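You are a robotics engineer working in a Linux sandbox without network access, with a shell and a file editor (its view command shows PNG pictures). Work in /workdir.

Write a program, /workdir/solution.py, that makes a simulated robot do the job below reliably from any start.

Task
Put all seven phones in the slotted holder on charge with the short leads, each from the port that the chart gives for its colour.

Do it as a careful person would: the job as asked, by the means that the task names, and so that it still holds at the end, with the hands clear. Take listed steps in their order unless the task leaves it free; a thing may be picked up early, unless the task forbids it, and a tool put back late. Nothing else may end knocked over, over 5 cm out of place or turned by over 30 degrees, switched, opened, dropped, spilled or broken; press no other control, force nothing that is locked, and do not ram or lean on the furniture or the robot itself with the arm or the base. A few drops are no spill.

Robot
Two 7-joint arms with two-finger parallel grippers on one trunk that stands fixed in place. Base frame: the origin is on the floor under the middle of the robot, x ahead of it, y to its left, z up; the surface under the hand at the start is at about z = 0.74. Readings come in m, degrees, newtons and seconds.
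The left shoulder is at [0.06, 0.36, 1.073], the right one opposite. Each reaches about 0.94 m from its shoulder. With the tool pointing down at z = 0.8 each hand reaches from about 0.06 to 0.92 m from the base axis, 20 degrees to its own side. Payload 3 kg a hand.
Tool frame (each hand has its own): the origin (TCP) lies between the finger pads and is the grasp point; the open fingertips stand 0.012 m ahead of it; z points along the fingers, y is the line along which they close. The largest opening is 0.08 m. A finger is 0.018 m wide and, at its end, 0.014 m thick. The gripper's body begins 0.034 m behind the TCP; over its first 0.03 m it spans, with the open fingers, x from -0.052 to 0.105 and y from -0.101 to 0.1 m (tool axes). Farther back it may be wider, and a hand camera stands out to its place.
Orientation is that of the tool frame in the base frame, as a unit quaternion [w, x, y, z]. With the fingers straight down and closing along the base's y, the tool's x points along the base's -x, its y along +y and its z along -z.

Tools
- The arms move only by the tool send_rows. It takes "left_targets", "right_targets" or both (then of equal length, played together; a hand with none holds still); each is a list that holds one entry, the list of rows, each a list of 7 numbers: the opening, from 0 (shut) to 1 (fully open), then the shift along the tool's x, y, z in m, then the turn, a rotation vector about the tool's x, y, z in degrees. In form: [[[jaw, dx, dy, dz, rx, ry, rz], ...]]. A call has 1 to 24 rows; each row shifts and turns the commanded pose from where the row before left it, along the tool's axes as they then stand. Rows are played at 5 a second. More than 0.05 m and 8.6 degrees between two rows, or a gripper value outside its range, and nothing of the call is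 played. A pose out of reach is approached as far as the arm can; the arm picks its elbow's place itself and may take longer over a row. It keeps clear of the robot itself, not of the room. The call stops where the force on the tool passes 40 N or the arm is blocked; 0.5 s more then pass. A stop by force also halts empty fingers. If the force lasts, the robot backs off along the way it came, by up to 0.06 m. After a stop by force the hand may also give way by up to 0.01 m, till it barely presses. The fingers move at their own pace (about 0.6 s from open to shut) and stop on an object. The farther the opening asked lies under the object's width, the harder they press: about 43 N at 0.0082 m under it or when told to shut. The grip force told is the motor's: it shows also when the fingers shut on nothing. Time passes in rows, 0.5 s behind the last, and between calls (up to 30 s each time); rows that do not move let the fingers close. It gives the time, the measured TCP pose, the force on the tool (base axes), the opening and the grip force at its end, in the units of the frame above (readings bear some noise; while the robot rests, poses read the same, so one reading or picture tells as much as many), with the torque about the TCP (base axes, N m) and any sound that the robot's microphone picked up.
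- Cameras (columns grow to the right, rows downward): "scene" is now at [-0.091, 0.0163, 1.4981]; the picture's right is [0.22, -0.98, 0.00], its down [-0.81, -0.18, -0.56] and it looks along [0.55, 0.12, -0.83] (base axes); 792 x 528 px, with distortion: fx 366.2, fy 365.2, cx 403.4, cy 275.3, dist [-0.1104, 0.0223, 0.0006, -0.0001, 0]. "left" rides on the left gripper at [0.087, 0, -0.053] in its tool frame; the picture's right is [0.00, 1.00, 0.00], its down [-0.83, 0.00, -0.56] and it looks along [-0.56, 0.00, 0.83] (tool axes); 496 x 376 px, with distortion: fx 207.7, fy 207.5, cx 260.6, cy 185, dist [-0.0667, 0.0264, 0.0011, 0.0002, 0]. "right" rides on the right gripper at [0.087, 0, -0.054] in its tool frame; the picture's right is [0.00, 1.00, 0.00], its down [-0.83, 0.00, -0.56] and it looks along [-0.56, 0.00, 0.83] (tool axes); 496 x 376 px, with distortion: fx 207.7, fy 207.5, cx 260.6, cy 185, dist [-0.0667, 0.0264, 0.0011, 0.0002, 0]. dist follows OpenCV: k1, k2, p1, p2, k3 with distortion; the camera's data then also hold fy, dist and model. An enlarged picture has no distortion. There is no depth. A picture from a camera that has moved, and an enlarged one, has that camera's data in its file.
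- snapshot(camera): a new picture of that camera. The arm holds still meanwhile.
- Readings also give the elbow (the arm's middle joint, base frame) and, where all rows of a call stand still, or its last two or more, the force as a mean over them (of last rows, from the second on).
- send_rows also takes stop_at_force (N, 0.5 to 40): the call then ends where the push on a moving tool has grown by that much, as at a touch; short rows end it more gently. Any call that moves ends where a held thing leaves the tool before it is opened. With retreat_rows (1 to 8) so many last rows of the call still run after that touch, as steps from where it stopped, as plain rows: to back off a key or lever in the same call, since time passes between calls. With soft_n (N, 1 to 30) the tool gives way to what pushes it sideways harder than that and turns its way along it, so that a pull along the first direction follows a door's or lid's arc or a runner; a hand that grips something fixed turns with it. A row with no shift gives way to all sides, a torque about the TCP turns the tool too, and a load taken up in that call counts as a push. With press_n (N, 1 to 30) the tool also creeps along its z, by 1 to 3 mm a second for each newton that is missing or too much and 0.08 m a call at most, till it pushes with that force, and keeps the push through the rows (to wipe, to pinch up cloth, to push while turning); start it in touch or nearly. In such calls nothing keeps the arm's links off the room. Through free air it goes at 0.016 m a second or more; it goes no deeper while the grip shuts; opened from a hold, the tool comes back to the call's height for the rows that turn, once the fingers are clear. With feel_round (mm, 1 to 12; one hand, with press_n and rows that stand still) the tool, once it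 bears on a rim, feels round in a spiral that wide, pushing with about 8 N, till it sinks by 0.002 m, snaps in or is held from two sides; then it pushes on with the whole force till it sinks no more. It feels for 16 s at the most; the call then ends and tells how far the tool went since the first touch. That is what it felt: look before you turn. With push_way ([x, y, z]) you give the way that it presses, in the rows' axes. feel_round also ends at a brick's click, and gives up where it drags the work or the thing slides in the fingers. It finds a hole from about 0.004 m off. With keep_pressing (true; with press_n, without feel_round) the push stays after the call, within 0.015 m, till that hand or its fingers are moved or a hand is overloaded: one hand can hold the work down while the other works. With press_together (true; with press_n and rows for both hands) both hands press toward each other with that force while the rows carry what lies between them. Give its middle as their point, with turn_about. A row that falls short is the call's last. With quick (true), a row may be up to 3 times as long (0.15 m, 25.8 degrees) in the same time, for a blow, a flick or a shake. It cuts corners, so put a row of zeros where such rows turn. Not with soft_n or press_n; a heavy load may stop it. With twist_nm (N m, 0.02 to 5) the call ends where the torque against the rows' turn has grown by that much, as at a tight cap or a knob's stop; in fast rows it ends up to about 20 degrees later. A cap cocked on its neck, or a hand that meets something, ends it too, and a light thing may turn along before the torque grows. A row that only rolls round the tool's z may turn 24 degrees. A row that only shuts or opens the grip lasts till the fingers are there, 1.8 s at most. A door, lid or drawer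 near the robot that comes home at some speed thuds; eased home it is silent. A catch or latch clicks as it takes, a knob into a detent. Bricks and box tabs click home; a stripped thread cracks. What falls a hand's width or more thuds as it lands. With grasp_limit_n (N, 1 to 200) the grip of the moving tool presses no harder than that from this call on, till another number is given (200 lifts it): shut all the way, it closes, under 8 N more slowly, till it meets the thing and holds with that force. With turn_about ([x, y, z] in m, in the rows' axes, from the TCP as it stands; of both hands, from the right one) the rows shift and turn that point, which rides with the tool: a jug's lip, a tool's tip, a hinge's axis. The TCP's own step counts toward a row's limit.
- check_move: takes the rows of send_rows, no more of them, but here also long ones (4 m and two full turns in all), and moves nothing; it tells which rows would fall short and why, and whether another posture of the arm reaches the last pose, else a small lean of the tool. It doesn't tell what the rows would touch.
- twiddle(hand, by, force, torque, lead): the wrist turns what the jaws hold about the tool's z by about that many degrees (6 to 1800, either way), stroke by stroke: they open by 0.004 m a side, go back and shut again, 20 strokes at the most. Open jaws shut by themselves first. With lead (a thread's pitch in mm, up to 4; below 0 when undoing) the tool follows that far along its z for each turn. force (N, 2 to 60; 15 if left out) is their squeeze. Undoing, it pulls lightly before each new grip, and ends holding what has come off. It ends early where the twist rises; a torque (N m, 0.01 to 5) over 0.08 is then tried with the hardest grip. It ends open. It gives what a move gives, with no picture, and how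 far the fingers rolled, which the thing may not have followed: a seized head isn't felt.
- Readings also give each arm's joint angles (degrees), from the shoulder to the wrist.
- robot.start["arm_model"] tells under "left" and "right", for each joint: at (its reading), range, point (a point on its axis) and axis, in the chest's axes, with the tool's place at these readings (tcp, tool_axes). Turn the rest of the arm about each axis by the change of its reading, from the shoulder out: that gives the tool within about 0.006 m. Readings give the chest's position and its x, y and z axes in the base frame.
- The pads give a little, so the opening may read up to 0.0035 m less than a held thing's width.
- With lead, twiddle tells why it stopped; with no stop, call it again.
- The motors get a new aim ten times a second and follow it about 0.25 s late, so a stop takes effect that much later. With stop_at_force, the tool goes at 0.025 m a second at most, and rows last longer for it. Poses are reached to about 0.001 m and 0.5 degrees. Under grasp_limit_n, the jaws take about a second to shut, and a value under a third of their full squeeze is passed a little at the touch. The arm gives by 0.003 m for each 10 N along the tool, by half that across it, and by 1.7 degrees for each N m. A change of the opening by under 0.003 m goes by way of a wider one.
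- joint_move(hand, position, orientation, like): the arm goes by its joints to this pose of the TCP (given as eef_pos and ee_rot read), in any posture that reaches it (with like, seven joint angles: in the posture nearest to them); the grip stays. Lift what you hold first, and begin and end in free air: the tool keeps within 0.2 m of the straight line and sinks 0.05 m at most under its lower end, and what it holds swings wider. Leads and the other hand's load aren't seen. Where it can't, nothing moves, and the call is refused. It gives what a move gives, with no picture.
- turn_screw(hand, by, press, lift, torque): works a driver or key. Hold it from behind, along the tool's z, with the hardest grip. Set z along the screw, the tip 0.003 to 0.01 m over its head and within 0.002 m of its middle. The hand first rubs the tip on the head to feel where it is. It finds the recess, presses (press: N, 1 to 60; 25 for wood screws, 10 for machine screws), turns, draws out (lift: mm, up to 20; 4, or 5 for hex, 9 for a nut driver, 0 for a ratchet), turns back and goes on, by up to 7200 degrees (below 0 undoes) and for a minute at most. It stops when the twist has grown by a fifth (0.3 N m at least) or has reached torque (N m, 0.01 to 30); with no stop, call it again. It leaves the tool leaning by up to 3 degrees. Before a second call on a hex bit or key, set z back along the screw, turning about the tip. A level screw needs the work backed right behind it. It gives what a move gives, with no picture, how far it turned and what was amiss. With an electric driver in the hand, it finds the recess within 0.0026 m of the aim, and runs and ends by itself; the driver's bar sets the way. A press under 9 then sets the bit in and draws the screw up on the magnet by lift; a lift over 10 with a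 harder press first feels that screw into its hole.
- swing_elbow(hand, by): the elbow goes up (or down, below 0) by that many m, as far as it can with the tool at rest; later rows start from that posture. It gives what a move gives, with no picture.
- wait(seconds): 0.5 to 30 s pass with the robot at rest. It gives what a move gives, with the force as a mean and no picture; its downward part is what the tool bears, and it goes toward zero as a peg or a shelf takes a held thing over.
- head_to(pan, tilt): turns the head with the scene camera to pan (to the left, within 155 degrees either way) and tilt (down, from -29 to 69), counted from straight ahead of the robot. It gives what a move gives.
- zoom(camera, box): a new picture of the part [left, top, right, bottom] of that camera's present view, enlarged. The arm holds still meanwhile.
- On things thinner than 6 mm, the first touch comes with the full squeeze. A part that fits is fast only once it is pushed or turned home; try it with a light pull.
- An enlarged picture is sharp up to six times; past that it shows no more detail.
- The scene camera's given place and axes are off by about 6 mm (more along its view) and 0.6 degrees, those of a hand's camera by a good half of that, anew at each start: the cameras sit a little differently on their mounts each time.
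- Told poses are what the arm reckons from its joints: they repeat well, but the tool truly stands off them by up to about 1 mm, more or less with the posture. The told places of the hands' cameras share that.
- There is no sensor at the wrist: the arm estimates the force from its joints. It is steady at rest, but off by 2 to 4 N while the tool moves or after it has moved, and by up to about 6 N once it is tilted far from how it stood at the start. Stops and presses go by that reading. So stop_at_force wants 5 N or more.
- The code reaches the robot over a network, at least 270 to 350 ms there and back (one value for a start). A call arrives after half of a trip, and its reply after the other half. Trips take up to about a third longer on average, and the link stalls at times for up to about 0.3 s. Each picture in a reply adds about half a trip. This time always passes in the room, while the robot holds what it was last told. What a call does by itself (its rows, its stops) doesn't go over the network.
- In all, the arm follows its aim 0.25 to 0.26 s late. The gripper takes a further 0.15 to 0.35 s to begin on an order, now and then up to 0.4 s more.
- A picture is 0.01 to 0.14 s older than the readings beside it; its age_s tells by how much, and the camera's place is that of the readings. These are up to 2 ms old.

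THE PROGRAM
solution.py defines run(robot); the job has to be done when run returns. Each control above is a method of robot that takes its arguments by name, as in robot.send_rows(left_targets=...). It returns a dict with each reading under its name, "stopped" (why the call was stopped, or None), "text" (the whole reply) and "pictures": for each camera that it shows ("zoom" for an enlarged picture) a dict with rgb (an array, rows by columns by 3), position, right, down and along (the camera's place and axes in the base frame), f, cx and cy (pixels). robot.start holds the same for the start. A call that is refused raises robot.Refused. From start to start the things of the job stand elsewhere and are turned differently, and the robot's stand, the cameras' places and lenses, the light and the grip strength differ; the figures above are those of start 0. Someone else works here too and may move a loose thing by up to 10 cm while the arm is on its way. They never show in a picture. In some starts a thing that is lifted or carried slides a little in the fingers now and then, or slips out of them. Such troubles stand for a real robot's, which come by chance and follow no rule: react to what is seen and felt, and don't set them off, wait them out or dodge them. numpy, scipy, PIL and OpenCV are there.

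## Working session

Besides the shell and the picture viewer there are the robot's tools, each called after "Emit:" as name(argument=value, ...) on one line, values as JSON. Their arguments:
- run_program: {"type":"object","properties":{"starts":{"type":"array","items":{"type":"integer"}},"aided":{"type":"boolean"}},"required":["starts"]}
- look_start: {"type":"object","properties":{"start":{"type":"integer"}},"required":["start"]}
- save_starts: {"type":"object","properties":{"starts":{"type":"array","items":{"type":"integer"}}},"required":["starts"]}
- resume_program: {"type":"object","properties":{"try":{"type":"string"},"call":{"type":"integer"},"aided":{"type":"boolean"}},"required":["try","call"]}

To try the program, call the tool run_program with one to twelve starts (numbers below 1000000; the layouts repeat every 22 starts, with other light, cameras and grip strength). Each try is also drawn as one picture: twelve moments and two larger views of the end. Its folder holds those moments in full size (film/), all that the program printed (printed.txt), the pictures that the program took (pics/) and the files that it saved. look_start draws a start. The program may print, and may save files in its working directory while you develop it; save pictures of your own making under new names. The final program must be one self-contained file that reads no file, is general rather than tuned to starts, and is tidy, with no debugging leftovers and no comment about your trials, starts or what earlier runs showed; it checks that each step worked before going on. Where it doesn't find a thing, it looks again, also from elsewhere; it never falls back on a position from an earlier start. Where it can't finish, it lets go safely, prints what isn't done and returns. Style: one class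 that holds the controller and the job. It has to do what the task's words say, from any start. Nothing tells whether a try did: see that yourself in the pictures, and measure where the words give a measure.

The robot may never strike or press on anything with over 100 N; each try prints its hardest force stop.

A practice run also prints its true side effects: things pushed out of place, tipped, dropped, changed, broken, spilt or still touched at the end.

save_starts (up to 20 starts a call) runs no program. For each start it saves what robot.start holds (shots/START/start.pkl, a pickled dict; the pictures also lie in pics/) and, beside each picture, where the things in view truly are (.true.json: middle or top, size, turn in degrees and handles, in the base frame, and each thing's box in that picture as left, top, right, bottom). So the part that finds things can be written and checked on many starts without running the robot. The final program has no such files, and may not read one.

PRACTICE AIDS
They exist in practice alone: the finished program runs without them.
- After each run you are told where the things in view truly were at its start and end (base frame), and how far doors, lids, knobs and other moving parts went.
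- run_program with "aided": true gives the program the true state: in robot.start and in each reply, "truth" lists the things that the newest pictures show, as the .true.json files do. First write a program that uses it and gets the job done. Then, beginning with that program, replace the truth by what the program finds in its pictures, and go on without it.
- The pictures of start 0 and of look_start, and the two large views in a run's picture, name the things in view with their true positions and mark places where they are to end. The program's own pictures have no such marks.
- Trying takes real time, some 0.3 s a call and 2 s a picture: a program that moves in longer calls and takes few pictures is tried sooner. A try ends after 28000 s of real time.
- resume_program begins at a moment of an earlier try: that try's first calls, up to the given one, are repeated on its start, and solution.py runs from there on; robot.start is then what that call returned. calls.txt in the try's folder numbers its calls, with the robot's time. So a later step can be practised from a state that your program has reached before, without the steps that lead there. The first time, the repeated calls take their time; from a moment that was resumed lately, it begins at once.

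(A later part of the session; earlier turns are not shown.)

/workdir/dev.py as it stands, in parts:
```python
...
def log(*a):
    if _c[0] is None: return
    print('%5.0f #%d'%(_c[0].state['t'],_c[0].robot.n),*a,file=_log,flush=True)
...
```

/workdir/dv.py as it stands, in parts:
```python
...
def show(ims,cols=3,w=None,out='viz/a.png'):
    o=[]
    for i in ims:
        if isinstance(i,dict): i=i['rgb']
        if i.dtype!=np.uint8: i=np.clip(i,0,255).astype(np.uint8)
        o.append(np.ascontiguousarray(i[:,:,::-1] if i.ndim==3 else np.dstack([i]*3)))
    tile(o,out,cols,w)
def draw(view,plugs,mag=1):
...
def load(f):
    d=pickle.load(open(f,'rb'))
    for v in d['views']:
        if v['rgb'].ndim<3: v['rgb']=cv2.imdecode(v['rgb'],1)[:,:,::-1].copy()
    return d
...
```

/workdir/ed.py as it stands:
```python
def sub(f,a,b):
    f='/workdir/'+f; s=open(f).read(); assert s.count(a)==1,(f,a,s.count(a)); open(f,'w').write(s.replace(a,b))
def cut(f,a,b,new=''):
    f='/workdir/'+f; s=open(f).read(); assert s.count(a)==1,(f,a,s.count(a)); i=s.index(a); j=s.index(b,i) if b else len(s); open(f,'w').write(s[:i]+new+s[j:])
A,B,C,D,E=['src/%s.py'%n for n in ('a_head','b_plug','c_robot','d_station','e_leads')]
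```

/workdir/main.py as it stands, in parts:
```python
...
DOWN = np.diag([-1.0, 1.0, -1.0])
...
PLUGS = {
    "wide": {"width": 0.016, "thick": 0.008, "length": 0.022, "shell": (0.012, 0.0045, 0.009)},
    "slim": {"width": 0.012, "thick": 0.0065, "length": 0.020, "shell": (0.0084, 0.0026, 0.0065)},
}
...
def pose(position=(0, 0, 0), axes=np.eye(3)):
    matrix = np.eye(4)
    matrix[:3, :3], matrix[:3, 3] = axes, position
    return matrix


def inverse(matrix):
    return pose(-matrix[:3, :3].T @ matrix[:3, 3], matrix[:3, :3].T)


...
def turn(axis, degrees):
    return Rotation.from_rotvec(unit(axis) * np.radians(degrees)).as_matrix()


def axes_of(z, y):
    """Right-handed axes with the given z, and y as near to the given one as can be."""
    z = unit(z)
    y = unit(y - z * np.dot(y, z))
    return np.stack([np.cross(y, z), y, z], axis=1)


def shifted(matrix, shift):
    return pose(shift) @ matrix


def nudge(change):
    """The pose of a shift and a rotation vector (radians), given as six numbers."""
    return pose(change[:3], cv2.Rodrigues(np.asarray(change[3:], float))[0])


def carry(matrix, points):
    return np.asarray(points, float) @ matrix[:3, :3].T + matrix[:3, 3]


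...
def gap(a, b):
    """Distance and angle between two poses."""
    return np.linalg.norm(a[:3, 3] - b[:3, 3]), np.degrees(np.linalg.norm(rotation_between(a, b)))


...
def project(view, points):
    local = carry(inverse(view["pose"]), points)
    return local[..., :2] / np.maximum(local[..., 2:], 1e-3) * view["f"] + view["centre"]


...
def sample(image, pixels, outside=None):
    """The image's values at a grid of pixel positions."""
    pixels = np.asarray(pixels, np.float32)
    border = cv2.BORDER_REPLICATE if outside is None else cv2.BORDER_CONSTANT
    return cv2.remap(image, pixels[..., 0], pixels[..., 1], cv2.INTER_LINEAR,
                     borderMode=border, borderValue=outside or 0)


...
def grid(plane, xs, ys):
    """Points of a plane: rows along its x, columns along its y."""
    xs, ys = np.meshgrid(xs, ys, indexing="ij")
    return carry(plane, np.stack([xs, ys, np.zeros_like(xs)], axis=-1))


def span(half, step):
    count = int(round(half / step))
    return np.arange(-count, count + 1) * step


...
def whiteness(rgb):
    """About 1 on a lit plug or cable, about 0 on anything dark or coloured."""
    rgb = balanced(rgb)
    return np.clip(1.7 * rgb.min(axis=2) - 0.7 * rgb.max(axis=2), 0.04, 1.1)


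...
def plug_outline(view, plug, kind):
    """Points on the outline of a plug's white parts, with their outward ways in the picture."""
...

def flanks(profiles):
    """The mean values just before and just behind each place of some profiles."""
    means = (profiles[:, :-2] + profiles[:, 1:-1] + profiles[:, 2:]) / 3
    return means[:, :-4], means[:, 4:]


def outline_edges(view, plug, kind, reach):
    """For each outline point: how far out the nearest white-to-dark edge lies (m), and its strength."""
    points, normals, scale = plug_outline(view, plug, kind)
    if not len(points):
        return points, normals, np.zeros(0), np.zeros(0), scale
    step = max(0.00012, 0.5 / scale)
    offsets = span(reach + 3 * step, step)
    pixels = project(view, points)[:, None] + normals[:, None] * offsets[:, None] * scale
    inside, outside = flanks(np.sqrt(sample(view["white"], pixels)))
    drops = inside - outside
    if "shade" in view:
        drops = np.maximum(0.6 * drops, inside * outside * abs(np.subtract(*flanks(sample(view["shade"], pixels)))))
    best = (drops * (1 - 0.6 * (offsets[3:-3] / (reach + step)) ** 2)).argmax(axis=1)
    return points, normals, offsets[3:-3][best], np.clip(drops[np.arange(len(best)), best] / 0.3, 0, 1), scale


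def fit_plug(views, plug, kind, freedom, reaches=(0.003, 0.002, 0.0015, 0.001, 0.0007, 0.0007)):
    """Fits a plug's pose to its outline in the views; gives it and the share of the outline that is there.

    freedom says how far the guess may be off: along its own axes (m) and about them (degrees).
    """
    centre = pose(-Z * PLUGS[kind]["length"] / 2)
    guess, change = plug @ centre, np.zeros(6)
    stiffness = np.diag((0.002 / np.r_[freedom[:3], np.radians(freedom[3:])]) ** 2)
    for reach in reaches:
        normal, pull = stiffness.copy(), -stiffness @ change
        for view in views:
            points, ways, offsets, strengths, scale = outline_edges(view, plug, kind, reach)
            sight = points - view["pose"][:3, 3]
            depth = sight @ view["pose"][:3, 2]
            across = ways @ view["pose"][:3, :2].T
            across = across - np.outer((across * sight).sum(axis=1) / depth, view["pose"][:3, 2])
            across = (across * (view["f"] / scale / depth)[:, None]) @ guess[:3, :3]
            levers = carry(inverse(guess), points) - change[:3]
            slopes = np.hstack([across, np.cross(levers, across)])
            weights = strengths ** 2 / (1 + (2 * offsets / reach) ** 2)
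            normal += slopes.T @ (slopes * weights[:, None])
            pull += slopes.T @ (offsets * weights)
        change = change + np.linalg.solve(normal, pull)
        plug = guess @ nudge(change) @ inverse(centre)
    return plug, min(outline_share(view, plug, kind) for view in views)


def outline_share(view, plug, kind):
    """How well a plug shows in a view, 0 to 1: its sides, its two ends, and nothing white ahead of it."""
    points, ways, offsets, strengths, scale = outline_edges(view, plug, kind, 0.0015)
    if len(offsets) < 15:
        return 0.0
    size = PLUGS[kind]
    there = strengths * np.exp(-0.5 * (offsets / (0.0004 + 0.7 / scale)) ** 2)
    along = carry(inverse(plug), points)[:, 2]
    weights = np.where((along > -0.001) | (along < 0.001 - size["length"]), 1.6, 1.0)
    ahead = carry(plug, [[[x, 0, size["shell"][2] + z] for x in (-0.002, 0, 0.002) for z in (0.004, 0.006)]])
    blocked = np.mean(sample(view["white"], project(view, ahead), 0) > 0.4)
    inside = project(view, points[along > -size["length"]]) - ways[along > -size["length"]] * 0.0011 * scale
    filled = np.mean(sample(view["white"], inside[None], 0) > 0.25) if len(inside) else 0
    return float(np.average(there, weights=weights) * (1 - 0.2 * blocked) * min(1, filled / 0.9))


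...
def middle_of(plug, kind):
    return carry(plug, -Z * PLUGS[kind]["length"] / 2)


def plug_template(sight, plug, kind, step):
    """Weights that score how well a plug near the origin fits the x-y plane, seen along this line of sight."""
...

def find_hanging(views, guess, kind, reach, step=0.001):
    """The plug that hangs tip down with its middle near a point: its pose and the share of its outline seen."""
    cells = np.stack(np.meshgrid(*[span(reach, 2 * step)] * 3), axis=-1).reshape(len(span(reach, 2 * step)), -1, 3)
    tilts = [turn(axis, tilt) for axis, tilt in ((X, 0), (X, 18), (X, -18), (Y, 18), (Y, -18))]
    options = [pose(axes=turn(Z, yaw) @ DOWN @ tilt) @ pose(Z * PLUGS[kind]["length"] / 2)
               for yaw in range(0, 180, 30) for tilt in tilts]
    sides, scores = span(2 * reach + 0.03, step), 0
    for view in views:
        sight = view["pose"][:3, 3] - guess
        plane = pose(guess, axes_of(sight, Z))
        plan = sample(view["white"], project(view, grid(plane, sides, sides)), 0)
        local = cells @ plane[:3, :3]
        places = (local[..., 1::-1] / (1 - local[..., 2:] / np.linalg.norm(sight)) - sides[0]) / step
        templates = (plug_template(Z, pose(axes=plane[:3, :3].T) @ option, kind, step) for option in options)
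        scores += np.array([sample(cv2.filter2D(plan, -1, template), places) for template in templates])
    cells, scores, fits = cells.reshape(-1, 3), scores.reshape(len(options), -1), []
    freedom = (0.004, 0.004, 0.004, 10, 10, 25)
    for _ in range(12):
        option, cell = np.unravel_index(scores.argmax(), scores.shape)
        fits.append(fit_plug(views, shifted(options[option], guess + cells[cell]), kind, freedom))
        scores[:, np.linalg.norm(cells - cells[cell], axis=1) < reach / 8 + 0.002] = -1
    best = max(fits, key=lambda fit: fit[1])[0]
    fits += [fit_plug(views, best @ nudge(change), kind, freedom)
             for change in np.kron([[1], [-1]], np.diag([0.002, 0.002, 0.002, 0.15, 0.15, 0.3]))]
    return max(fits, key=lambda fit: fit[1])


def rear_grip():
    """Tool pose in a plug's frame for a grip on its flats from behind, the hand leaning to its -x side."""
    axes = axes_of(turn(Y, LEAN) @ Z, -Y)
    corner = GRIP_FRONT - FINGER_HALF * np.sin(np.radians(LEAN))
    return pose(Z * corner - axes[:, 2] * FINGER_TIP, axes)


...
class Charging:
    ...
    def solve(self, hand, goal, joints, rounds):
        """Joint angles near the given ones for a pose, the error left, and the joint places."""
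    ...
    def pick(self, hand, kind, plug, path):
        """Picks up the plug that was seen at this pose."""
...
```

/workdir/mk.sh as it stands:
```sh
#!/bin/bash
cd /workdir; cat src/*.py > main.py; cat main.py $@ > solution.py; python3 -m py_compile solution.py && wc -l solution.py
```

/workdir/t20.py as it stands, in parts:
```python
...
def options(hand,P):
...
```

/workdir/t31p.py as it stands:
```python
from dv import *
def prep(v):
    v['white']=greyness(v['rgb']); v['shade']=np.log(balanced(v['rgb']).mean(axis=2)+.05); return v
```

```bash
cd /workdir && cat > t36.py <<'EOF'
from t31p import *
import sys
ims=[]
for a in sys.argv[1:]:
  for f in sorted(glob.glob('runs/'+a+'.pkl')):
    d=load(f); plug,kind,mid=d['rest']; V=[prep(v) for v in d['views'][:2]]
    g=pose(mid-Z*.01,turn(Z,90)@DOWN); o=[]
    for v in V:
        p,s=find_hanging([v],mid,kind,0.006); off=(project(v,middle_of(p,kind))-project(v,mid))/v['f']*np.linalg.norm(mid-v['pose'][:3,3])*1000
        o.append('%.2f off %s yaw %.0f'%(s,off.round(1),np.degrees(np.arctan2(p[1,0],p[0,0]))%180-90)); ims.append(draw(v,[(s,kind,g)]))
    print(f[5:],mid,*o)
show(ims,4,390)
EOF
ls runs/016_start5 runs/016_start2 | grep close | tr '\n' ' '; python3 t36.py '016_start5/k01[0-9]_close' '016_start2/k01[0-3]_close'; grep -n "" runs/016_start5/moves.txt | sed -n '44,52p' | cut -c1-200
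```

```text
k004_close.pkl k007_close.pkl k010_close.pkl k013_close.pkl k004_close.pkl k006_close.pkl k010_close.pkl k013_close.pkl k016_close.pkl 016_start5/k010_close.pkl [0.5384 0.0182 0.806 ] 0.85 off [0.1 0.2] yaw -1 0.78 off [0.6 2.1] yaw -8
016_start5/k013_close.pkl [0.5393 0.0195 0.8051] 0.56 off [-0.  -2.8] yaw -66 0.44 off [0.2 1.5] yaw -71
016_start5/k016_close.pkl [0.5395 0.0185 0.8067] 0.74 off [0.2 0.1] yaw 2 0.46 off [0.1 0.7] yaw -72
016_start2/k010_close.pkl [0.4231 0.0051 0.8083] 0.73 off [-0.  -0.3] yaw 11 0.74 off [-1.1  0. ] yaw -6
016_start2/k013_close.pkl [0.4236 0.0046 0.8083] 0.70 off [0.1 0.1] yaw 12 0.72 off [-0.9 -0.2] yaw -8
44:79 126.7 send_ r n1 p[0.554, -0.04, 0.916] q[-29, 32, 57, 124, 15, 33, -94] F[3.0, 0.4, 1.3] w0.0481  
45:80 128.9 send_ r n3 p[0.54, -0.062, 0.999] q[-55, 46, 85, 127, -16, 42, -69] F[1.8, -0.8, 0.5] w0.0481  
46:81 131.8 joint r n0 p[0.51, -0.191, 1.026] q[-45, -20, 56, 139, 50, 57, -88] F[-0.9, -1.0, -1.1] w0.0481  
47:82 134.0 joint r n0 p[0.48, -0.321, 1.053] q[-14, -24, 15, 147, 23, 54, -47] F[1.7, 0.2, -0.6] w0.0481  
48:83 135.9 joint r n0 p[0.45, -0.45, 1.08] q[-1, -27, -11, 144, -6, 63, -8] F[1.1, 1.2, 1.5] w0.0481  
49:84 138.1 send_ l n7 p[0.476, 0.02, 1.15] q[15, -5, 24, 112, 2, 72, 38] F[-0.7, 0.3, 0.0] w0.0151  
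50:85 141.4 joint r n0 p[0.532, -0.149, 0.935] q[13, 5, 8, 137, 40, 36, -102] F[1.1, -0.6, 1.1] w0.0481  
51:86 143.0 send_ r n4 p[0.493, -0.05, 0.925] q[25, 6, 13, 142, 39, 12, -58] F[1.1, -2.5, -2.0] w0.0359  
52:90 147.9 send_ r n6 p[0.554, -0.038, 0.915] q[-29, 32, 57, 124, 14, 33, -94] F[0.3, -1.6, 2.2] w0.0359  
```

View /workdir/viz/a.png

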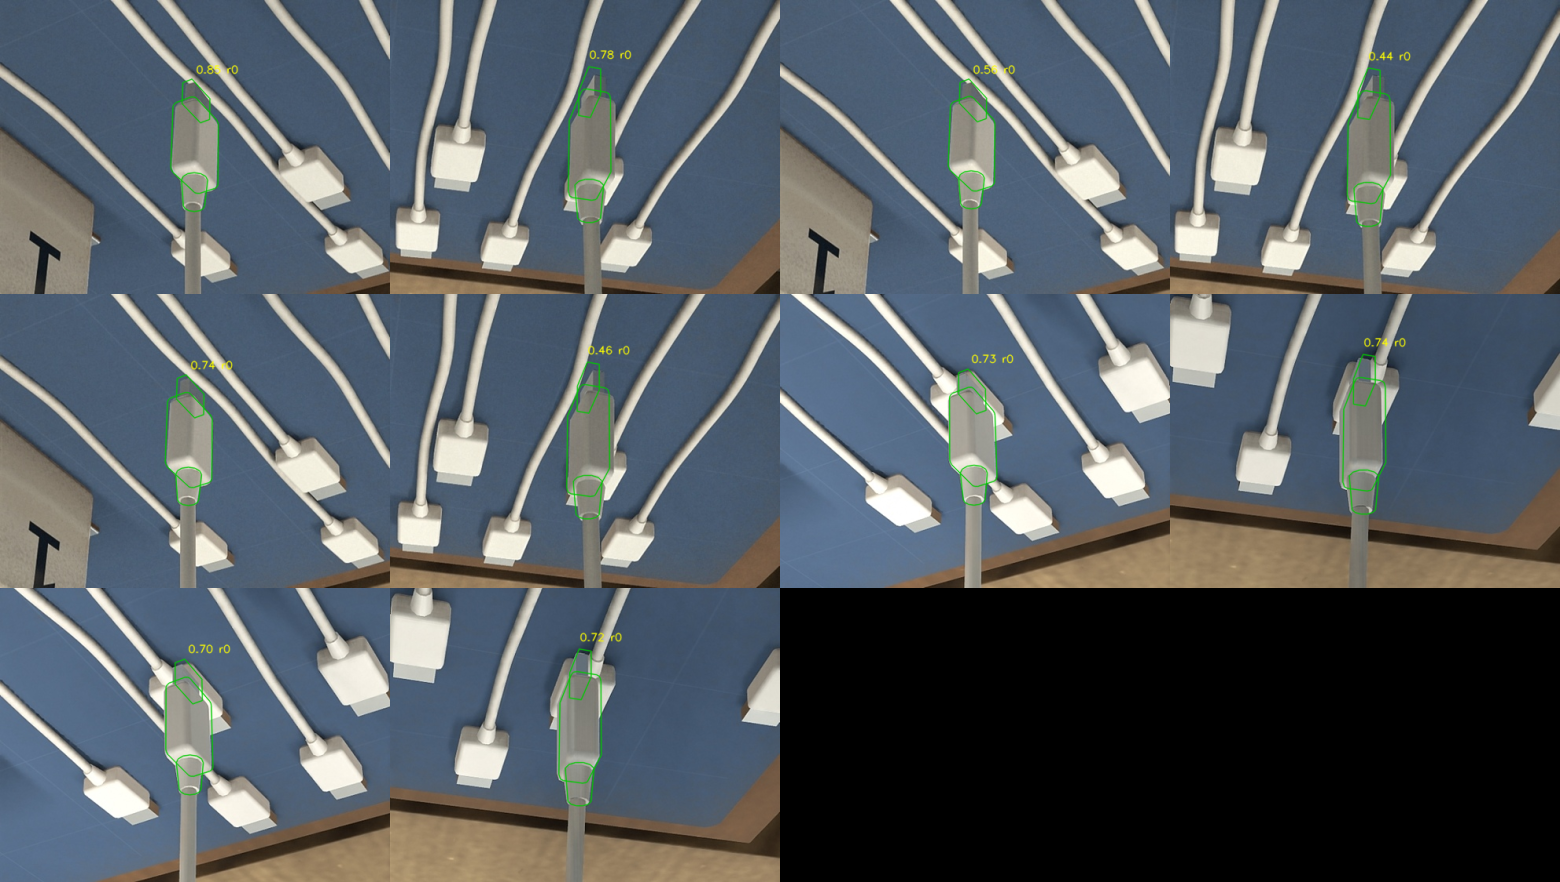

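```bash
cd /workdir && cut -c1-150 runs/016_start0/log.txt | grep -v 'step\|truth' | head -60; tail -12 runs/016_start13/log.txt | cut -c1-150;  grep -h 'stopped' runs/016_start0/moves.txt | cut -c1-220
```

```text
   52 #28 [568.1  65.3 802.6] yaw -0.06
   52 #31 choose 1.85 {'lw': 1.9, 'ls': 1.6, 'rw': 1.6, 'rs': 1.9}
   52 #31 pick left wide [-223 154 4.5] head 94 pitch 1 roll 1
   72 #37   fit 0.95 top 0.99 [-222 154 3.7] head 93 pitch 1 roll -0 crowd 0.00
   78 #40   gripped 0.0148 [-0.3  0.3  0.5] None
   90 #46   hang right slim 0.78 [-0.9 18.3  0. ]
   94 #49   close 0.49 [ -4.8 -12.1  -1.7] tilt [-3. 17.] twist 5
  102 #54   hang right slim 0.79 [-0.5 -2.8 19.9]
  107 #57   close 0.78 [0.2 0.3 0.9] tilt [1. 0.] twist -3
  112 #60   taken 0.0059
  123 #68   hang left wide 0.69 [10.4 -6.7  0.3]
  127 #71   close 0.30 [ 0.5 -4.2 -2.1] tilt [15.  8.] twist -41
  134 #75   hang left wide 0.68 [10.1 -6.7  0.6]
  138 #78   close 0.75 [ 0.4 -0.2  0.3] tilt [ 6. -6.] twist -28
  148 #83   hang left wide 0.60 [ 6.3 -5.5 -1. ]
  152 #86   close 0.32 [-0.5 -0.8 -0.2] tilt [17.  5.] twist 36
  159 #90   hang left wide 0.65 [ 5.  -4.2 -0.8]
  163 #93   close 0.34 [0.3 4.5 5.3] tilt [13. 10.] twist -44
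  170 #97   hang left wide 0.65 [ 5.  -4.3 -0.8]
  175 #100   close 0.34 [0.8 3.7 4.6] tilt [10. 13.] twist -37
  182 #104   hang left wide 0.66 [ 5.4 -4.5 -1.4]
  186 #107   close 0.34 [0.5 3.7 4.8] tilt [10. 13.] twist -37
  205 #114 TROUBLE the hanging wide plug was not found
  214 #124 choose 1.95 {'lw': 1.9, 'ls': 1.6, 'rw': 1.6, 'rs': 1.9}
  214 #124 pick left wide [-176 220 3.8] head 87 pitch -1 roll 0
  230 #130   fit 0.96 top 0.99 [-175 221 3.7] head 87 pitch 2 roll -0 crowd 0.00
  236 #133   gripped 0.0148 [-0.2  0.1  0.3] None
  246 #139   hang right slim 0.33 [  1.  -17.9  53. ]
  253 #143   hang right slim 0.33 [  2.9 -10.1 -28. ]
  259 #147   hang right slim 0.56 [-6.7 -8.7  1.4]
  264 #150   close 0.46 [ 1.   1.5 -0.2] tilt [ 0. -3.] twist -3
  270 #154   hang right slim 0.66 [-6.1 -3.6  1.6]
  275 #157   close 0.79 [-0.   0.1  0.7] tilt [ 1. -2.] twist -1
  280 #160   taken 0.0053
  291 #168   hang left wide 0.69 [11.8 -5.3 -1.2]
  296 #171   close 0.31 [-2.  -0.7  3. ] tilt [18.  9.] twist -35
  303 #175   hang left wide 0.67 [12.  -5.5 -1.2]
  307 #178   close 0.74 [ 0.2 -0.1  0.4] tilt [ 7. -6.] twist -27
  316 #183   hang left wide 0.64 [ 3.3 -3.9 -2.5]
  320 #186   close 0.30 [ 0.6 -1.4 -1.6] tilt [5. 2.] twist -54
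  328 #190   hang left wide 0.61 [ 3.  -3.5 -3.1]
  332 #193   close 0.31 [ 1.  -2.9 -2.8] tilt [5. 0.] twist -57
  339 #197   hang left wide 0.62 [ 3.3 -3.7 -3.7]
  344 #200   close 0.28 [ 1.  -2.2 -2.9] tilt [ 7. -1.] twist -56
  351 #204   hang left wide 0.61 [ 3.2 -3.5 -3.1]
  355 #207   close 0.28 [ 0.2 -0.8 -1.7] tilt [ 6. -1.] twist -42
  362 #209   like off [-25.  50.  70. -10. -25. -29. -13.]
  362 #209 TROUBLE a move ended early: stopped (left hand): the force on the tool passed its limit at 40 N (the readings are from after the stop); the
  378 #220   hang left wide 0.64 [ 4.4 -3.8 -4.6]
  382 #223   close 0.63 [-0.2  0.6  1.1] tilt [ 6. -5.] twist -27
  392 #228   hang left wide 0.62 [ 4.3 -3.9 -4.5]
  396 #231   close 0.63 [-0.2  0.6  1. ] tilt [ 6. -5.] twist -27
  405 #236   hang left wide 0.62 [ 4.4 -3.9 -4.9]
  409 #239   close 0.63 [-0.1  0.5  1.2] tilt [ 6. -5.] twist -27
  412 #240 TROUBLE a move ended early: out of reach
  428 #251   hang left wide 0.62 [-1.9 -1.5 -5. ]
  433 #254   close 0.36 [0.9 3.3 0.6] tilt [ 8. -1.] twist -77
  440 #258   hang left wide 0.64 [-2.  -1.4 -5. ]
  444 #261   close 0.38 [0.9 2.7 1. ] tilt [8. 2.] twist 82
  451 #265   hang left wide 0.63 [-1.8 -1.4 -5.1]
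  347 #195     truth [ 0.8  0.7 -1.1] yaw -178.0 tilt 9
  353 #198   taken 0.007
  353 #200     truth [-0.2  0.7 -2.1] yaw -178.0 tilt 7
  353 #200 step 6 [] {'r': ('slim', True), 'l': ('wide', True)}
  364 #206     truth [ 0.9  0.1 -0.7] yaw 91.0 tilt 1
  369 #208   touch right slim [-0.1  0.3  5.3] False
  372 #209   felt [-0.9  2.  -0.2] True  it sank and bears again, or is held from two sides; the commanded pose is now t
  383 #215 step 6 ['slim'] {'l': ('wide', True)}
  386 #216   bring left 0.70 stages 3
  394 #222     truth [-0.6 -0.6 -1. ] yaw -91.0 tilt 2
  399 #224   touch left wide [1.3 0.5 2.2] False
  401 #225   felt [ 1.3  0.5 -0.1] True it sank and bears again, or is held from two sides; the commanded pose is now th
14 23.4 send_ l n19 p[0.556, 0.085, 0.817] q[33, 27, -9, 128, -69, 7, 94] F[0.0, -1.1, -1.0] w0.0040 stopped in row 14 (left hand): the force on the tool changed by as much as was asked; the commanded pose now l 
25 47.5 send_ r n19 p[0.555, 0.046, 0.817] q[42, 34, -4, 115, -50, 17, 86] F[-0.1, 0.2, -0.6] w0.0049 stopped in row 13 (right hand): the force on the tool changed by as much as was asked; the commanded pose now  
209 362.3 joint l n0 p[0.566, 0.14, 0.872] q[-31, 28, 52, 129, -32, 32, -32] F[-7.5, -2.9, 7.1] w0.0378 stopped (left hand): the force on the tool passed its limit at 40 N (the readings are from after the stop); th 
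```

View /workdir/runs/016_start13/film.png

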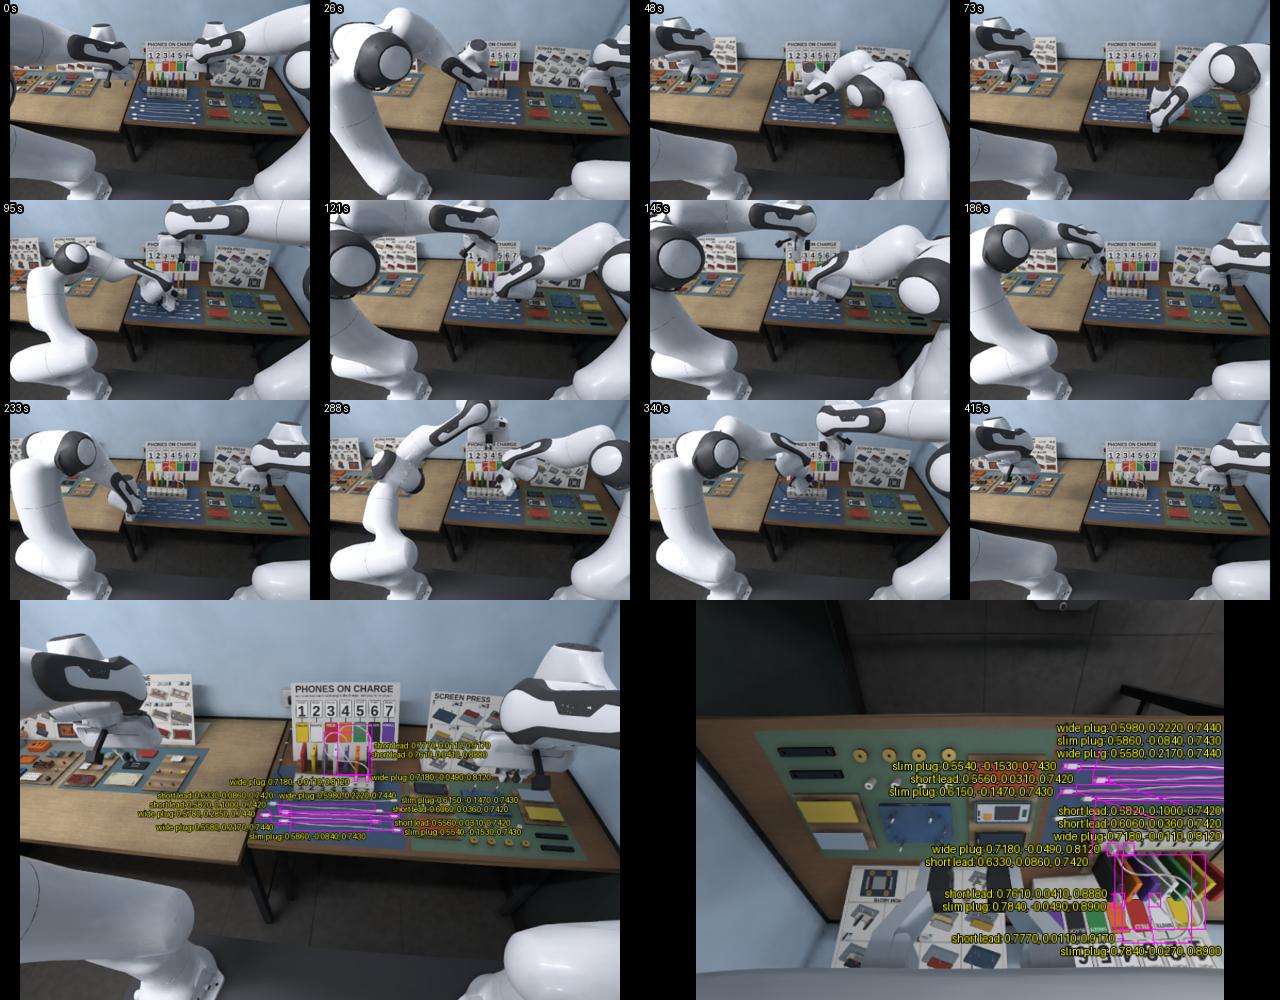

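```bash
cd /workdir && grep -E '^20[4-9] ' runs/016_start0/moves.txt | cut -c1-130; cat > e1.py <<'EOF'
from ed import *
cut(B,"def fit_plug(","def outline_share(",'''def fit_plug(views, plug, kind, freedom, slack=0.0001):
    """Fits a plug's pose to its outline in the views; gives it and the share of the outline that is there.

    freedom says how far the guess may be off: along its own axes (m) and about them (degrees).
    slack says how far each view may be off by itself (m, at the plug).
    """
    def moved():
        return [dict(view, centre=view["centre"] + slip * view["f"] / gap(plug, view["pose"])[0])
                for view, slip in zip(views, change[6:].reshape(-1, 2))]

    centre = pose(-Z * PLUGS[kind]["length"] / 2)
    guess, change = plug @ centre, np.zeros(6 + 2 * len(views))
    stiffness = np.diag((0.002 / np.r_[freedom[:3], np.radians(freedom[3:]), [slack] * 2 * len(views)]) ** 2)
    for reach in (0.003, 0.002, 0.0015, 0.001, 0.0007, 0.0007):
        normal, pull = stiffness.copy(), -stiffness @ change
        for view, own in zip(moved(), np.eye(len(views))):
            points, ways, offsets, strengths, scale = outline_edges(view, plug, kind, reach)
            sight = points - view["pose"][:3, 3]
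            depth = sight @ view["pose"][:3, 2]
            across = ways @ view["pose"][:3, :2].T
            across = across - np.outer((across * sight).sum(axis=1) / depth, view["pose"][:3, 2])
            across = (across * (view["f"] / scale / depth)[:, None]) @ guess[:3, :3]
            levers = carry(inverse(guess), points) - change[:3]
            slopes = np.hstack([across, np.cross(levers, across), np.kron(own, ways)])
            weights = strengths ** 2 / (1 + (2 * offsets / reach) ** 2)
            normal += slopes.T @ (slopes * weights[:, None])
            pull += slopes.T @ (offsets * weights)
        change = change + np.linalg.solve(normal, pull)
        plug = guess @ nudge(change[:6]) @ inverse(centre)
    trust = np.exp(-(change[6:].reshape(-1, 2) ** 2).sum(axis=1) / 0.004 ** 2)
    fit_plug.last = ([outline_share(view, plug, kind) for view in moved()], change[6:] * 1000, moved()) if slack > 0.001 else 0  # DBG
    return plug, float(np.mean(trust * [outline_share(view, plug, kind) for view in moved()]))


''')
cut(B,"    freedom = (0.004, 0.004, 0.004, 10, 10, 25)","def rear_grip",'''    freedom = (0.006, 0.006, 0.006, 10, 10, 25)
    for _ in range(10):
        option, cell = np.unravel_index(scores.argmax(), scores.shape)
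        fits.append(fit_plug(views, shifted(options[option], guess + cells[cell]), kind, freedom, 0.0012))
        scores[:, np.linalg.norm(cells - cells[cell], axis=1) < 0.005] = -9
    for changes in (np.outer([0.5, 1, 1.5], np.eye(6)[5]), np.diag([0.002, 0.002, 0.002, 0.15, 0.15, 0.2])):
        best = max(fits, key=lambda fit: fit[1])[0]
        fits += [fit_plug(views, best @ nudge(change), kind, freedom, 0.0012) for change in (*changes, *-changes)]
    return max(fits, key=lambda fit: fit[1])


''')
EOF
python3 e1.py && ./mk.sh dev.py && cat > t37.py <<'EOF'
from t31p import *
import sys,time,re
for run in sys.argv[1:]:
  L=open('runs/%s/log.txt'%run).read().split('\n'); T=[L[i+1] for i,l in enumerate(L) if ' close ' in l]; O=[l for l in L if ' close ' in l]
  for f,t,o in list(zip(sorted(glob.glob('runs/%s/k*close.pkl'%run)),T,O))[:9]:
    d=load(f); plug,kind,mid=d['rest']; V=[prep(v) for v in d['views'][:2]]; t0=time.time()
    p,s=find_hanging(V,mid,kind,0.01); tt=time.time()-t0; fit_plug(V,p,kind,(.006,)*3+(10,10,25),.0012)
    m=re.search(r'truth \[(.*)\] yaw (\S+) tilt (\S+)',t); tr=middle_of(plug,kind)+np.array(m[1].split(),float)/1000+Z*.001*(kind=='wide')
    print(f[9:-10],kind,'%.2f'%s,np.round(fit_plug.last[0],2),fit_plug.last[1].round(1),'err',((tr-middle_of(p,kind))*1000).round(1),'yaw %.0f/%.0f'%(np.degrees(np.arctan2(p[1,0],p[0,0]))%180-90,(float(m[2])+90)%180-90),'tilt %.0f/%s'%(np.degrees(np.arccos(-p[2,2])),m[3]),'%.1fs'%tt)
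EOF
python3 t37.py 016_start0 016_start2 016_start5 016_start13
```

```text
206 354.8 send_ l n6 p[0.451, 0.044, 0.912] q[-56, 68, 81, 139, -57, 38, -42] F[-0.8, -0.4, 1.3] w0.0359  
208 359.8 wait  
209 362.3 joint l n0 p[0.566, 0.14, 0.872] q[-31, 28, 52, 129, -32, 32, -32] F[-7.5, -2.9, 7.1] w0.0378 stopped (left hand): the f
1422 solution.py
start0/k004 slim 0.53 [0.57 0.78] [ 0.2  0.4 -0.  -0.4] err [ 1.8 -1.8 -1.9] yaw -5/-1 tilt 11/1 0.7s
start0/k006 slim 0.76 [0.75 0.76] [ 0.1  0.  -0.1 -0. ] err [ 1.3 -0.9  0.1] yaw 2/4 tilt 1/1 0.7s
start0/k009 wide 0.75 [0.72 0.77] [ 0. -0. -0.  0.] err [-0.5 -0.2 -0.9] yaw -28/-26 tilt 9/10 0.7s
start0/k011 wide 0.59 [0.51 0.66] [-0.2  0.1  0.1 -0.1] err [-0.6 -0.1 -1.3] yaw -19/-26 tilt 12/10 0.7s
start0/k013 wide 0.45 [0.58 0.67] [-0.  -0.1  0.1  0. ] err [ 0.9 -0.  -0.9] yaw 3/1 tilt 15/10 0.7s
start0/k015 wide 0.45 [0.3 0.6] [-0.1 -0.1  0.2  0.1] err [ 0.7 -1.2 -1.4] yaw 4/1 tilt 19/10 0.7s
start0/k017 wide 0.47 [0.32 0.63] [-0.1 -0.2  0.2  0.1] err [ 0.7 -1.8 -1.8] yaw 3/1 tilt 21/10 0.7s
start0/k019 wide 0.43 [0.34 0.51] [ 0.  -0.2  0.1  0.2] err [ 0.3 -4.2 -5. ] yaw -39/1 tilt 16/10 0.7s
start0/k026 slim 0.64 [0.66 0.59] [ 0.1 -0.5 -0.3  0.4] err [ 0.7  2.7 -1.1] yaw 1/1 tilt 1/2 0.7s
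start2/k004 slim 0.79 [0.78 0.81] [ 0.1 -0.1 -0.1  0.1] err [ 3.  1. -1.] yaw -0/1 tilt 3/2 0.7s
start2/k007 slim 0.83 [0.78 0.86] [ 0. -0. -0.  0.] err [ 3.  -0.7 -0.4] yaw -0/0 tilt 1/1 0.7s
start2/k010 slim 0.58 [0.57 0.55] [ 0.  -0.1 -0.1  0.1] err [ 2.5 -1.7  0.1] yaw 36/0 tilt 4/1 0.7s
start2/k013 slim 0.54 [0.58 0.5 ] [ 0. -0. -0.  0.] err [ 3.2 -1.9  0.5] yaw 36/0 tilt 5/1 0.7s
start5/k004 slim 0.45 [0.71 0.21] [ 0.1  0.2 -0.  -0.2] err [22.7 -3.   4.2] yaw -4/0 tilt 7/7 0.7s
start5/k006 slim 0.69 [0.72 0.63] [-0.  -0.2 -0.1  0.2] err [-1.   5.  -4.6] yaw -4/-5 tilt 1/0 0.7s
start5/k010 slim 0.78 [0.8  0.76] [ 0.1 -0.2 -0.1  0.1] err [ 0.  -0.3 -0.5] yaw -5/-5 tilt 2/1 0.7s
start5/k013 slim 0.75 [0.78 0.7 ] [ 0.1 -0.1 -0.1  0.1] err [ 0.  -0.8 -0.1] yaw -4/-4 tilt 2/1 0.7s
start5/k016 slim 0.72 [0.71 0.75] [ 0.1 -0.2 -0.2  0.1] err [ 0.   0.2 -0.1] yaw -4/-4 tilt 1/1 0.7s
start13/k004 wide 0.83 [0.83 0.82] [ 0.   0.1 -0.  -0. ] err [ 0.4  0.3 -0.6] yaw 4/3 tilt 1/1 0.7s
start13/k007 slim 0.69 [0.76 0.68] [ 0.3  0.4 -0.1 -0.4] err [ 1.5 -2.   1. ] yaw -22/-21 tilt 11/10 0.7s
start13/k009 slim 0.67 [0.81 0.53] [ 0.   0.3  0.1 -0.2] err [ 1.2 -1.8  1.5] yaw -17/32 tilt 11/11 0.7s
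start13/k012 slim 0.87 [0.86 0.84] [ 0.1  0.  -0.1 -0. ] err [ 0.5  0.8 -0.4] yaw -22/-21 tilt 9/8 0.7s
start13/k019 slim 0.37 [0.48 0.27] [-0.  0.  0.  0.] err [-52.  -46.1 -15.9] yaw 1/-1 tilt 3/2 0.7s
start13/k021 slim 0.83 [0.81 0.82] [ 0.2 -0.2 -0.2  0.1] err [ 1.   0.1 -0.1] yaw -2/-2 tilt 1/1 0.7s
start13/k023 slim 0.86 [0.82 0.89] [ 0.1  0.  -0.1 -0. ] err [ 0.7 -1.3  0.3] yaw -39/-34 tilt 1/1 0.7s
start13/k025 slim 0.88 [0.88 0.85] [ 0.1 -0.1 -0.1  0.1] err [ 0.4  0.6 -0.6] yaw 3/5 tilt 1/1 0.7s
start13/k028 wide 0.79 [0.8  0.76] [ 0.1  0.1 -0.1  0. ] err [ 0.6  0.2 -1. ] yaw -27/-25 tilt 9/8 0.7s
```

```bash
cd /workdir && cat > t38.py <<'EOF'
from t31p import *
import sys
ims=[]
for f in sys.argv[1:]:
    d=load('runs/'+f+'.pkl'); plug,kind,mid=d['rest']; V=[prep(v) for v in d['views'][:2]]
    p,s=find_hanging(V,mid,kind,0.01)
    for v in V:
        u=project(v,mid).astype(int); sl=np.s_[max(u[1]-110,0):u[1]+110,u[0]-65:u[0]+65]
        big=lambda a:cv2.resize(a[sl],None,fx=2,fy=2,interpolation=cv2.INTER_CUBIC)
        ims+=[big(v['rgb']),big(v['white']*255),big(draw(v,[(s,kind,p)]))]
show(ims,6)
EOF
python3 t38.py 016_start0/k015_close 016_start2/k010_close
```

```text
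(no output)
```

View /workdir/viz/a.png

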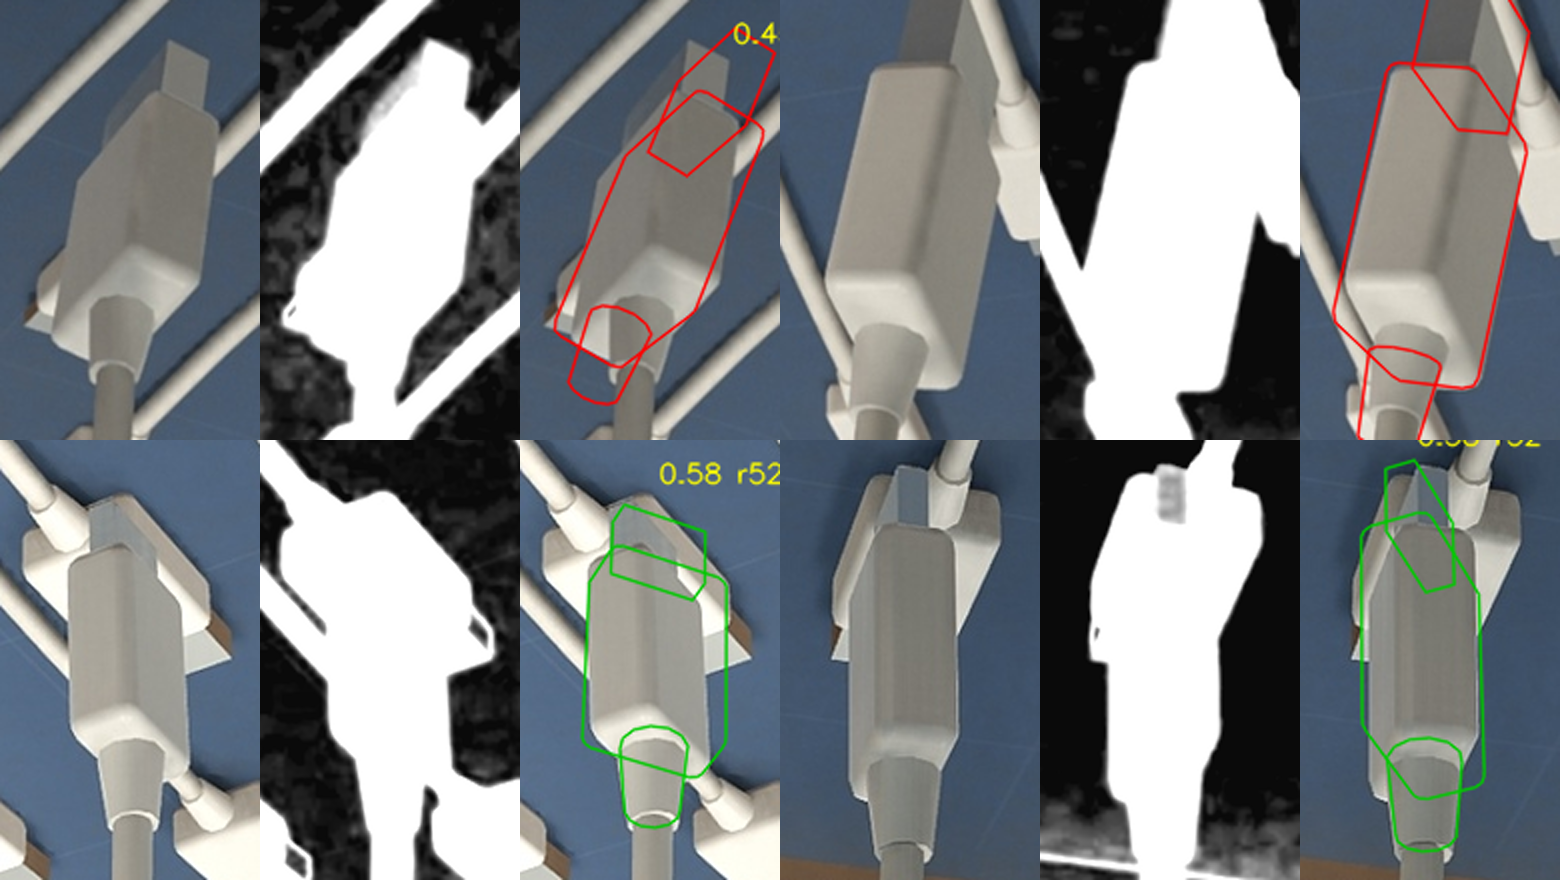

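```bash
cd /workdir && cat > e1.py <<'EOF'
from ed import *
cut(B,"def flanks(","def outline_edges(",'''def edge_drops(view, pixels, across):
    """How much the picture changes at these pixels as it does at a plug's edge, going out along a way."""
    inner, outer = (np.sqrt(sample(view["white"], pixels + way)) for way in (-across, across))
    if "shade" not in view:
        return inner - outer
    overlap = inner * outer * abs(sample(view["shade"], pixels + across) - sample(view["shade"], pixels - across))
    return np.maximum(0.6 * (inner - outer), overlap)


''')
cut(B,"    offsets = span(reach + 3 * step, step)","def fit_plug",'''    offsets, across = span(reach, step), normals[:, None] * scale
    drops = edge_drops(view, project(view, points)[:, None] + across * offsets[:, None], across * 2 * step)
    drops = cv2.blur(drops, (3, 1))
    best = (drops * (1 - 0.6 * (offsets / (reach + step)) ** 2)).argmax(axis=1)
    return points, normals, offsets[best], np.clip(drops[np.arange(len(best)), best] / 0.3, 0, 1), scale


''')
cut(B,"def find_hanging(","def rear_grip",'''def area_scores(view, plane, sides, plugs, kind):
    """For plugs at a plane's origin: how well they cover grey, with none round them, when shifted on the plane."""
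    plan = sample(view["white"], project(view, grid(plane, sides, sides)), 0)
    for plug in plugs:
        yield cv2.filter2D(plan, -1, plug_template(Z, inverse(plane) @ plug, kind, sides[1] - sides[0]))


def edge_scores(view, plane, sides, plugs, kind):
    """For plugs at a plane's origin: how well their outlines lie on edges, when shifted on the plane."""
    shifts = project(view, grid(plane, sides, sides)).reshape(-1, 2) - project(view, plane[:3, 3])
    for plug in plugs:
        points, normals, scale = plug_outline(view, plug, kind)
        pixels = project(view, np.vstack([points[::2], plane[:3, 3]]))[:, None] + shifts
        drops = edge_drops(view, pixels, np.vstack([normals[::2], [0, 0]])[:, None] * scale * 0.0006)
        yield np.clip(drops, -0.2, 0.3).mean(axis=0).reshape(len(sides), -1)


def fit_hanging(views, guess, kind, scorer, reach, cell, turns):
    """The best fit to a plug that hangs near a point, from the places and turns that score highest."""
    shifts = np.stack(np.meshgrid(*[span(reach, cell)] * 3), axis=-1).reshape(len(span(reach, cell)), -1, 3)
    plugs = [pose(guess, turn(Z, yaw) @ DOWN @ turn(X, tip) @ turn(Y, lean)) @ pose(Z * PLUGS[kind]["length"] / 2)
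             for yaw, tip, lean in turns]
    sides, scores = span(1.8 * reach, 0.001), 0
    for view in views:
        sight = view["pose"][:3, 3] - guess
        plane = pose(guess, axes_of(sight, Z))
        local = shifts @ plane[:3, :3]
        places = (local[..., 1::-1] / (1 - local[..., 2:] / np.linalg.norm(sight)) - sides[0]) / 0.001
        scores += np.array([sample(score, places) for score in scorer(view, plane, sides, plugs, kind)])
    shifts, scores, fits = shifts.reshape(-1, 3), scores.reshape(len(plugs), -1), []
    for _ in range(8):
        option, place = np.unravel_index(scores.argmax(), scores.shape)
        fits.append(fit_plug(views, shifted(plugs[option], shifts[place]), kind, (0.006,) * 3 + (10, 10, 25), 0.0012))
        scores[:, np.linalg.norm(shifts - shifts[place], axis=1) < 2.1 * cell] = -9
    return max(fits, key=lambda fit: fit[1])


def find_hanging(views, guess, kind):
    """The plug that hangs tip down with its middle near a point: its pose and the share of its outline seen."""
    turns = [(yaw, *tilt) for yaw in range(0, 180, 30) for tilt in ((0, 0), (18, 0), (-18, 0), (0, 18), (0, -18))]
    rough = fit_hanging(views, guess, kind, area_scores, 0.046, 0.002, turns)
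    turns = itertools.product(range(0, 180, 18), (-11, 0, 11), (-11, 0, 11))
    fine = fit_hanging(views, middle_of(rough[0], kind), kind, edge_scores, 0.007, 0.001, turns)
    return max(rough, fine, key=lambda fit: fit[1])


''')
s=open('t37.py').read().replace("p,s=find_hanging(V,mid,kind,0.01)","p,s=fit_hanging(V,mid,kind,edge_scores,.007,.001,itertools.product(range(0,180,18),(-11,0,11),(-11,0,11)))").replace(",fit_plug.last[1].round(1)","")
open('t37.py','w').write(s)
EOF
python3 e1.py && ./mk.sh dev.py && python3 t37.py 016_start0 016_start2 016_start13 | cut -c6-; cat > t39.py <<'EOF'
from t31p import *
for f in sorted(glob.glob('runs/016_*/k*pick.pkl'))[:6]:
    d=load(f); v=d['views'][0]; v['white']=whiteness(v['rgb']); plug,kind=d['rest']
    print('%.2f'%fit_plug([v],plug,kind,(.004,.002,.004,8,10,20))[1],end=' ')
EOF
python3 t39.py
```

```text
1441 solution.py
0/k004 slim 0.46 [0.16 0.77] err [ 3.7 -8.5  4.6] yaw -9/-1 tilt 1/1 0.7s
0/k006 slim 0.76 [0.75 0.76] err [ 1.3 -1.   0.2] yaw 2/4 tilt 1/1 0.6s
0/k009 wide 0.75 [0.73 0.79] err [-0.4 -0.5 -1.2] yaw -28/-26 tilt 10/10 0.8s
0/k011 wide 0.75 [0.72 0.76] err [-0.4  0.2 -0.8] yaw -28/-26 tilt 10/10 0.8s
0/k013 wide 0.66 [0.63 0.67] err [ 0.5 -0.5 -0.5] yaw 2/1 tilt 11/10 0.8s
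0/k015 wide 0.68 [0.66 0.71] err [ 0.6 -0.2 -0.5] yaw 2/1 tilt 10/10 0.8s
0/k017 wide 0.69 [0.67 0.7 ] err [ 0.6 -0.4 -0.7] yaw 2/1 tilt 10/10 0.8s
0/k019 wide 0.67 [0.65 0.67] err [ 0.6 -0.6 -0.6] yaw 1/1 tilt 11/10 0.8s
0/k026 slim 0.64 [0.67 0.6 ] err [ 0.7  2.5 -1.2] yaw 1/1 tilt 2/2 0.7s
2/k004 slim 0.81 [0.78 0.81] err [ 3.   0.4 -0.5] yaw -0/1 tilt 3/2 0.6s
2/k007 slim 0.84 [0.79 0.88] err [ 2.9 -1.1 -0.1] yaw -1/0 tilt 1/1 0.6s
2/k010 slim 0.76 [0.69 0.83] err [ 2.3 -0.6 -1.6] yaw -1/0 tilt 1/1 0.6s
2/k013 slim 0.78 [0.77 0.76] err [ 3.  -0.5 -2.3] yaw -1/0 tilt 1/1 0.6s
13/k004 wide 0.83 [0.83 0.83] err [ 0.5  0.3 -0.6] yaw 4/3 tilt 1/1 0.7s
13/k007 slim 0.72 [0.77 0.67] err [ 1.5 -1.8  0.9] yaw -23/-21 tilt 10/10 0.7s
13/k009 slim 0.67 [0.85 0.48] err [ 0.7 -2.1 -0. ] yaw -19/32 tilt 10/11 0.7s
13/k012 slim 0.87 [0.85 0.85] err [ 0.5  0.6 -0.2] yaw -22/-21 tilt 9/8 0.7s
13/k019 slim 0.35 [0.5  0.25] err [-52.1 -46.6 -15.9] yaw -1/-1 tilt 2/2 0.7s
13/k021 slim 0.82 [0.82 0.82] err [ 1.  -0.  -0.1] yaw -2/-2 tilt 2/1 0.7s
13/k023 slim 0.86 [0.82 0.89] err [ 0.7 -1.1  0.1] yaw -40/-34 tilt 1/1 0.6s
13/k025 slim 0.88 [0.89 0.88] err [ 0.5  0.8 -0.8] yaw 3/5 tilt 1/1 0.6s
13/k028 wide 0.78 [0.81 0.76] err [ 0.6 -0.2 -1.3] yaw -26/-25 tilt 9/8 0.8s
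0.99 0.98 0.97 0.98 0.99 0.98 
```

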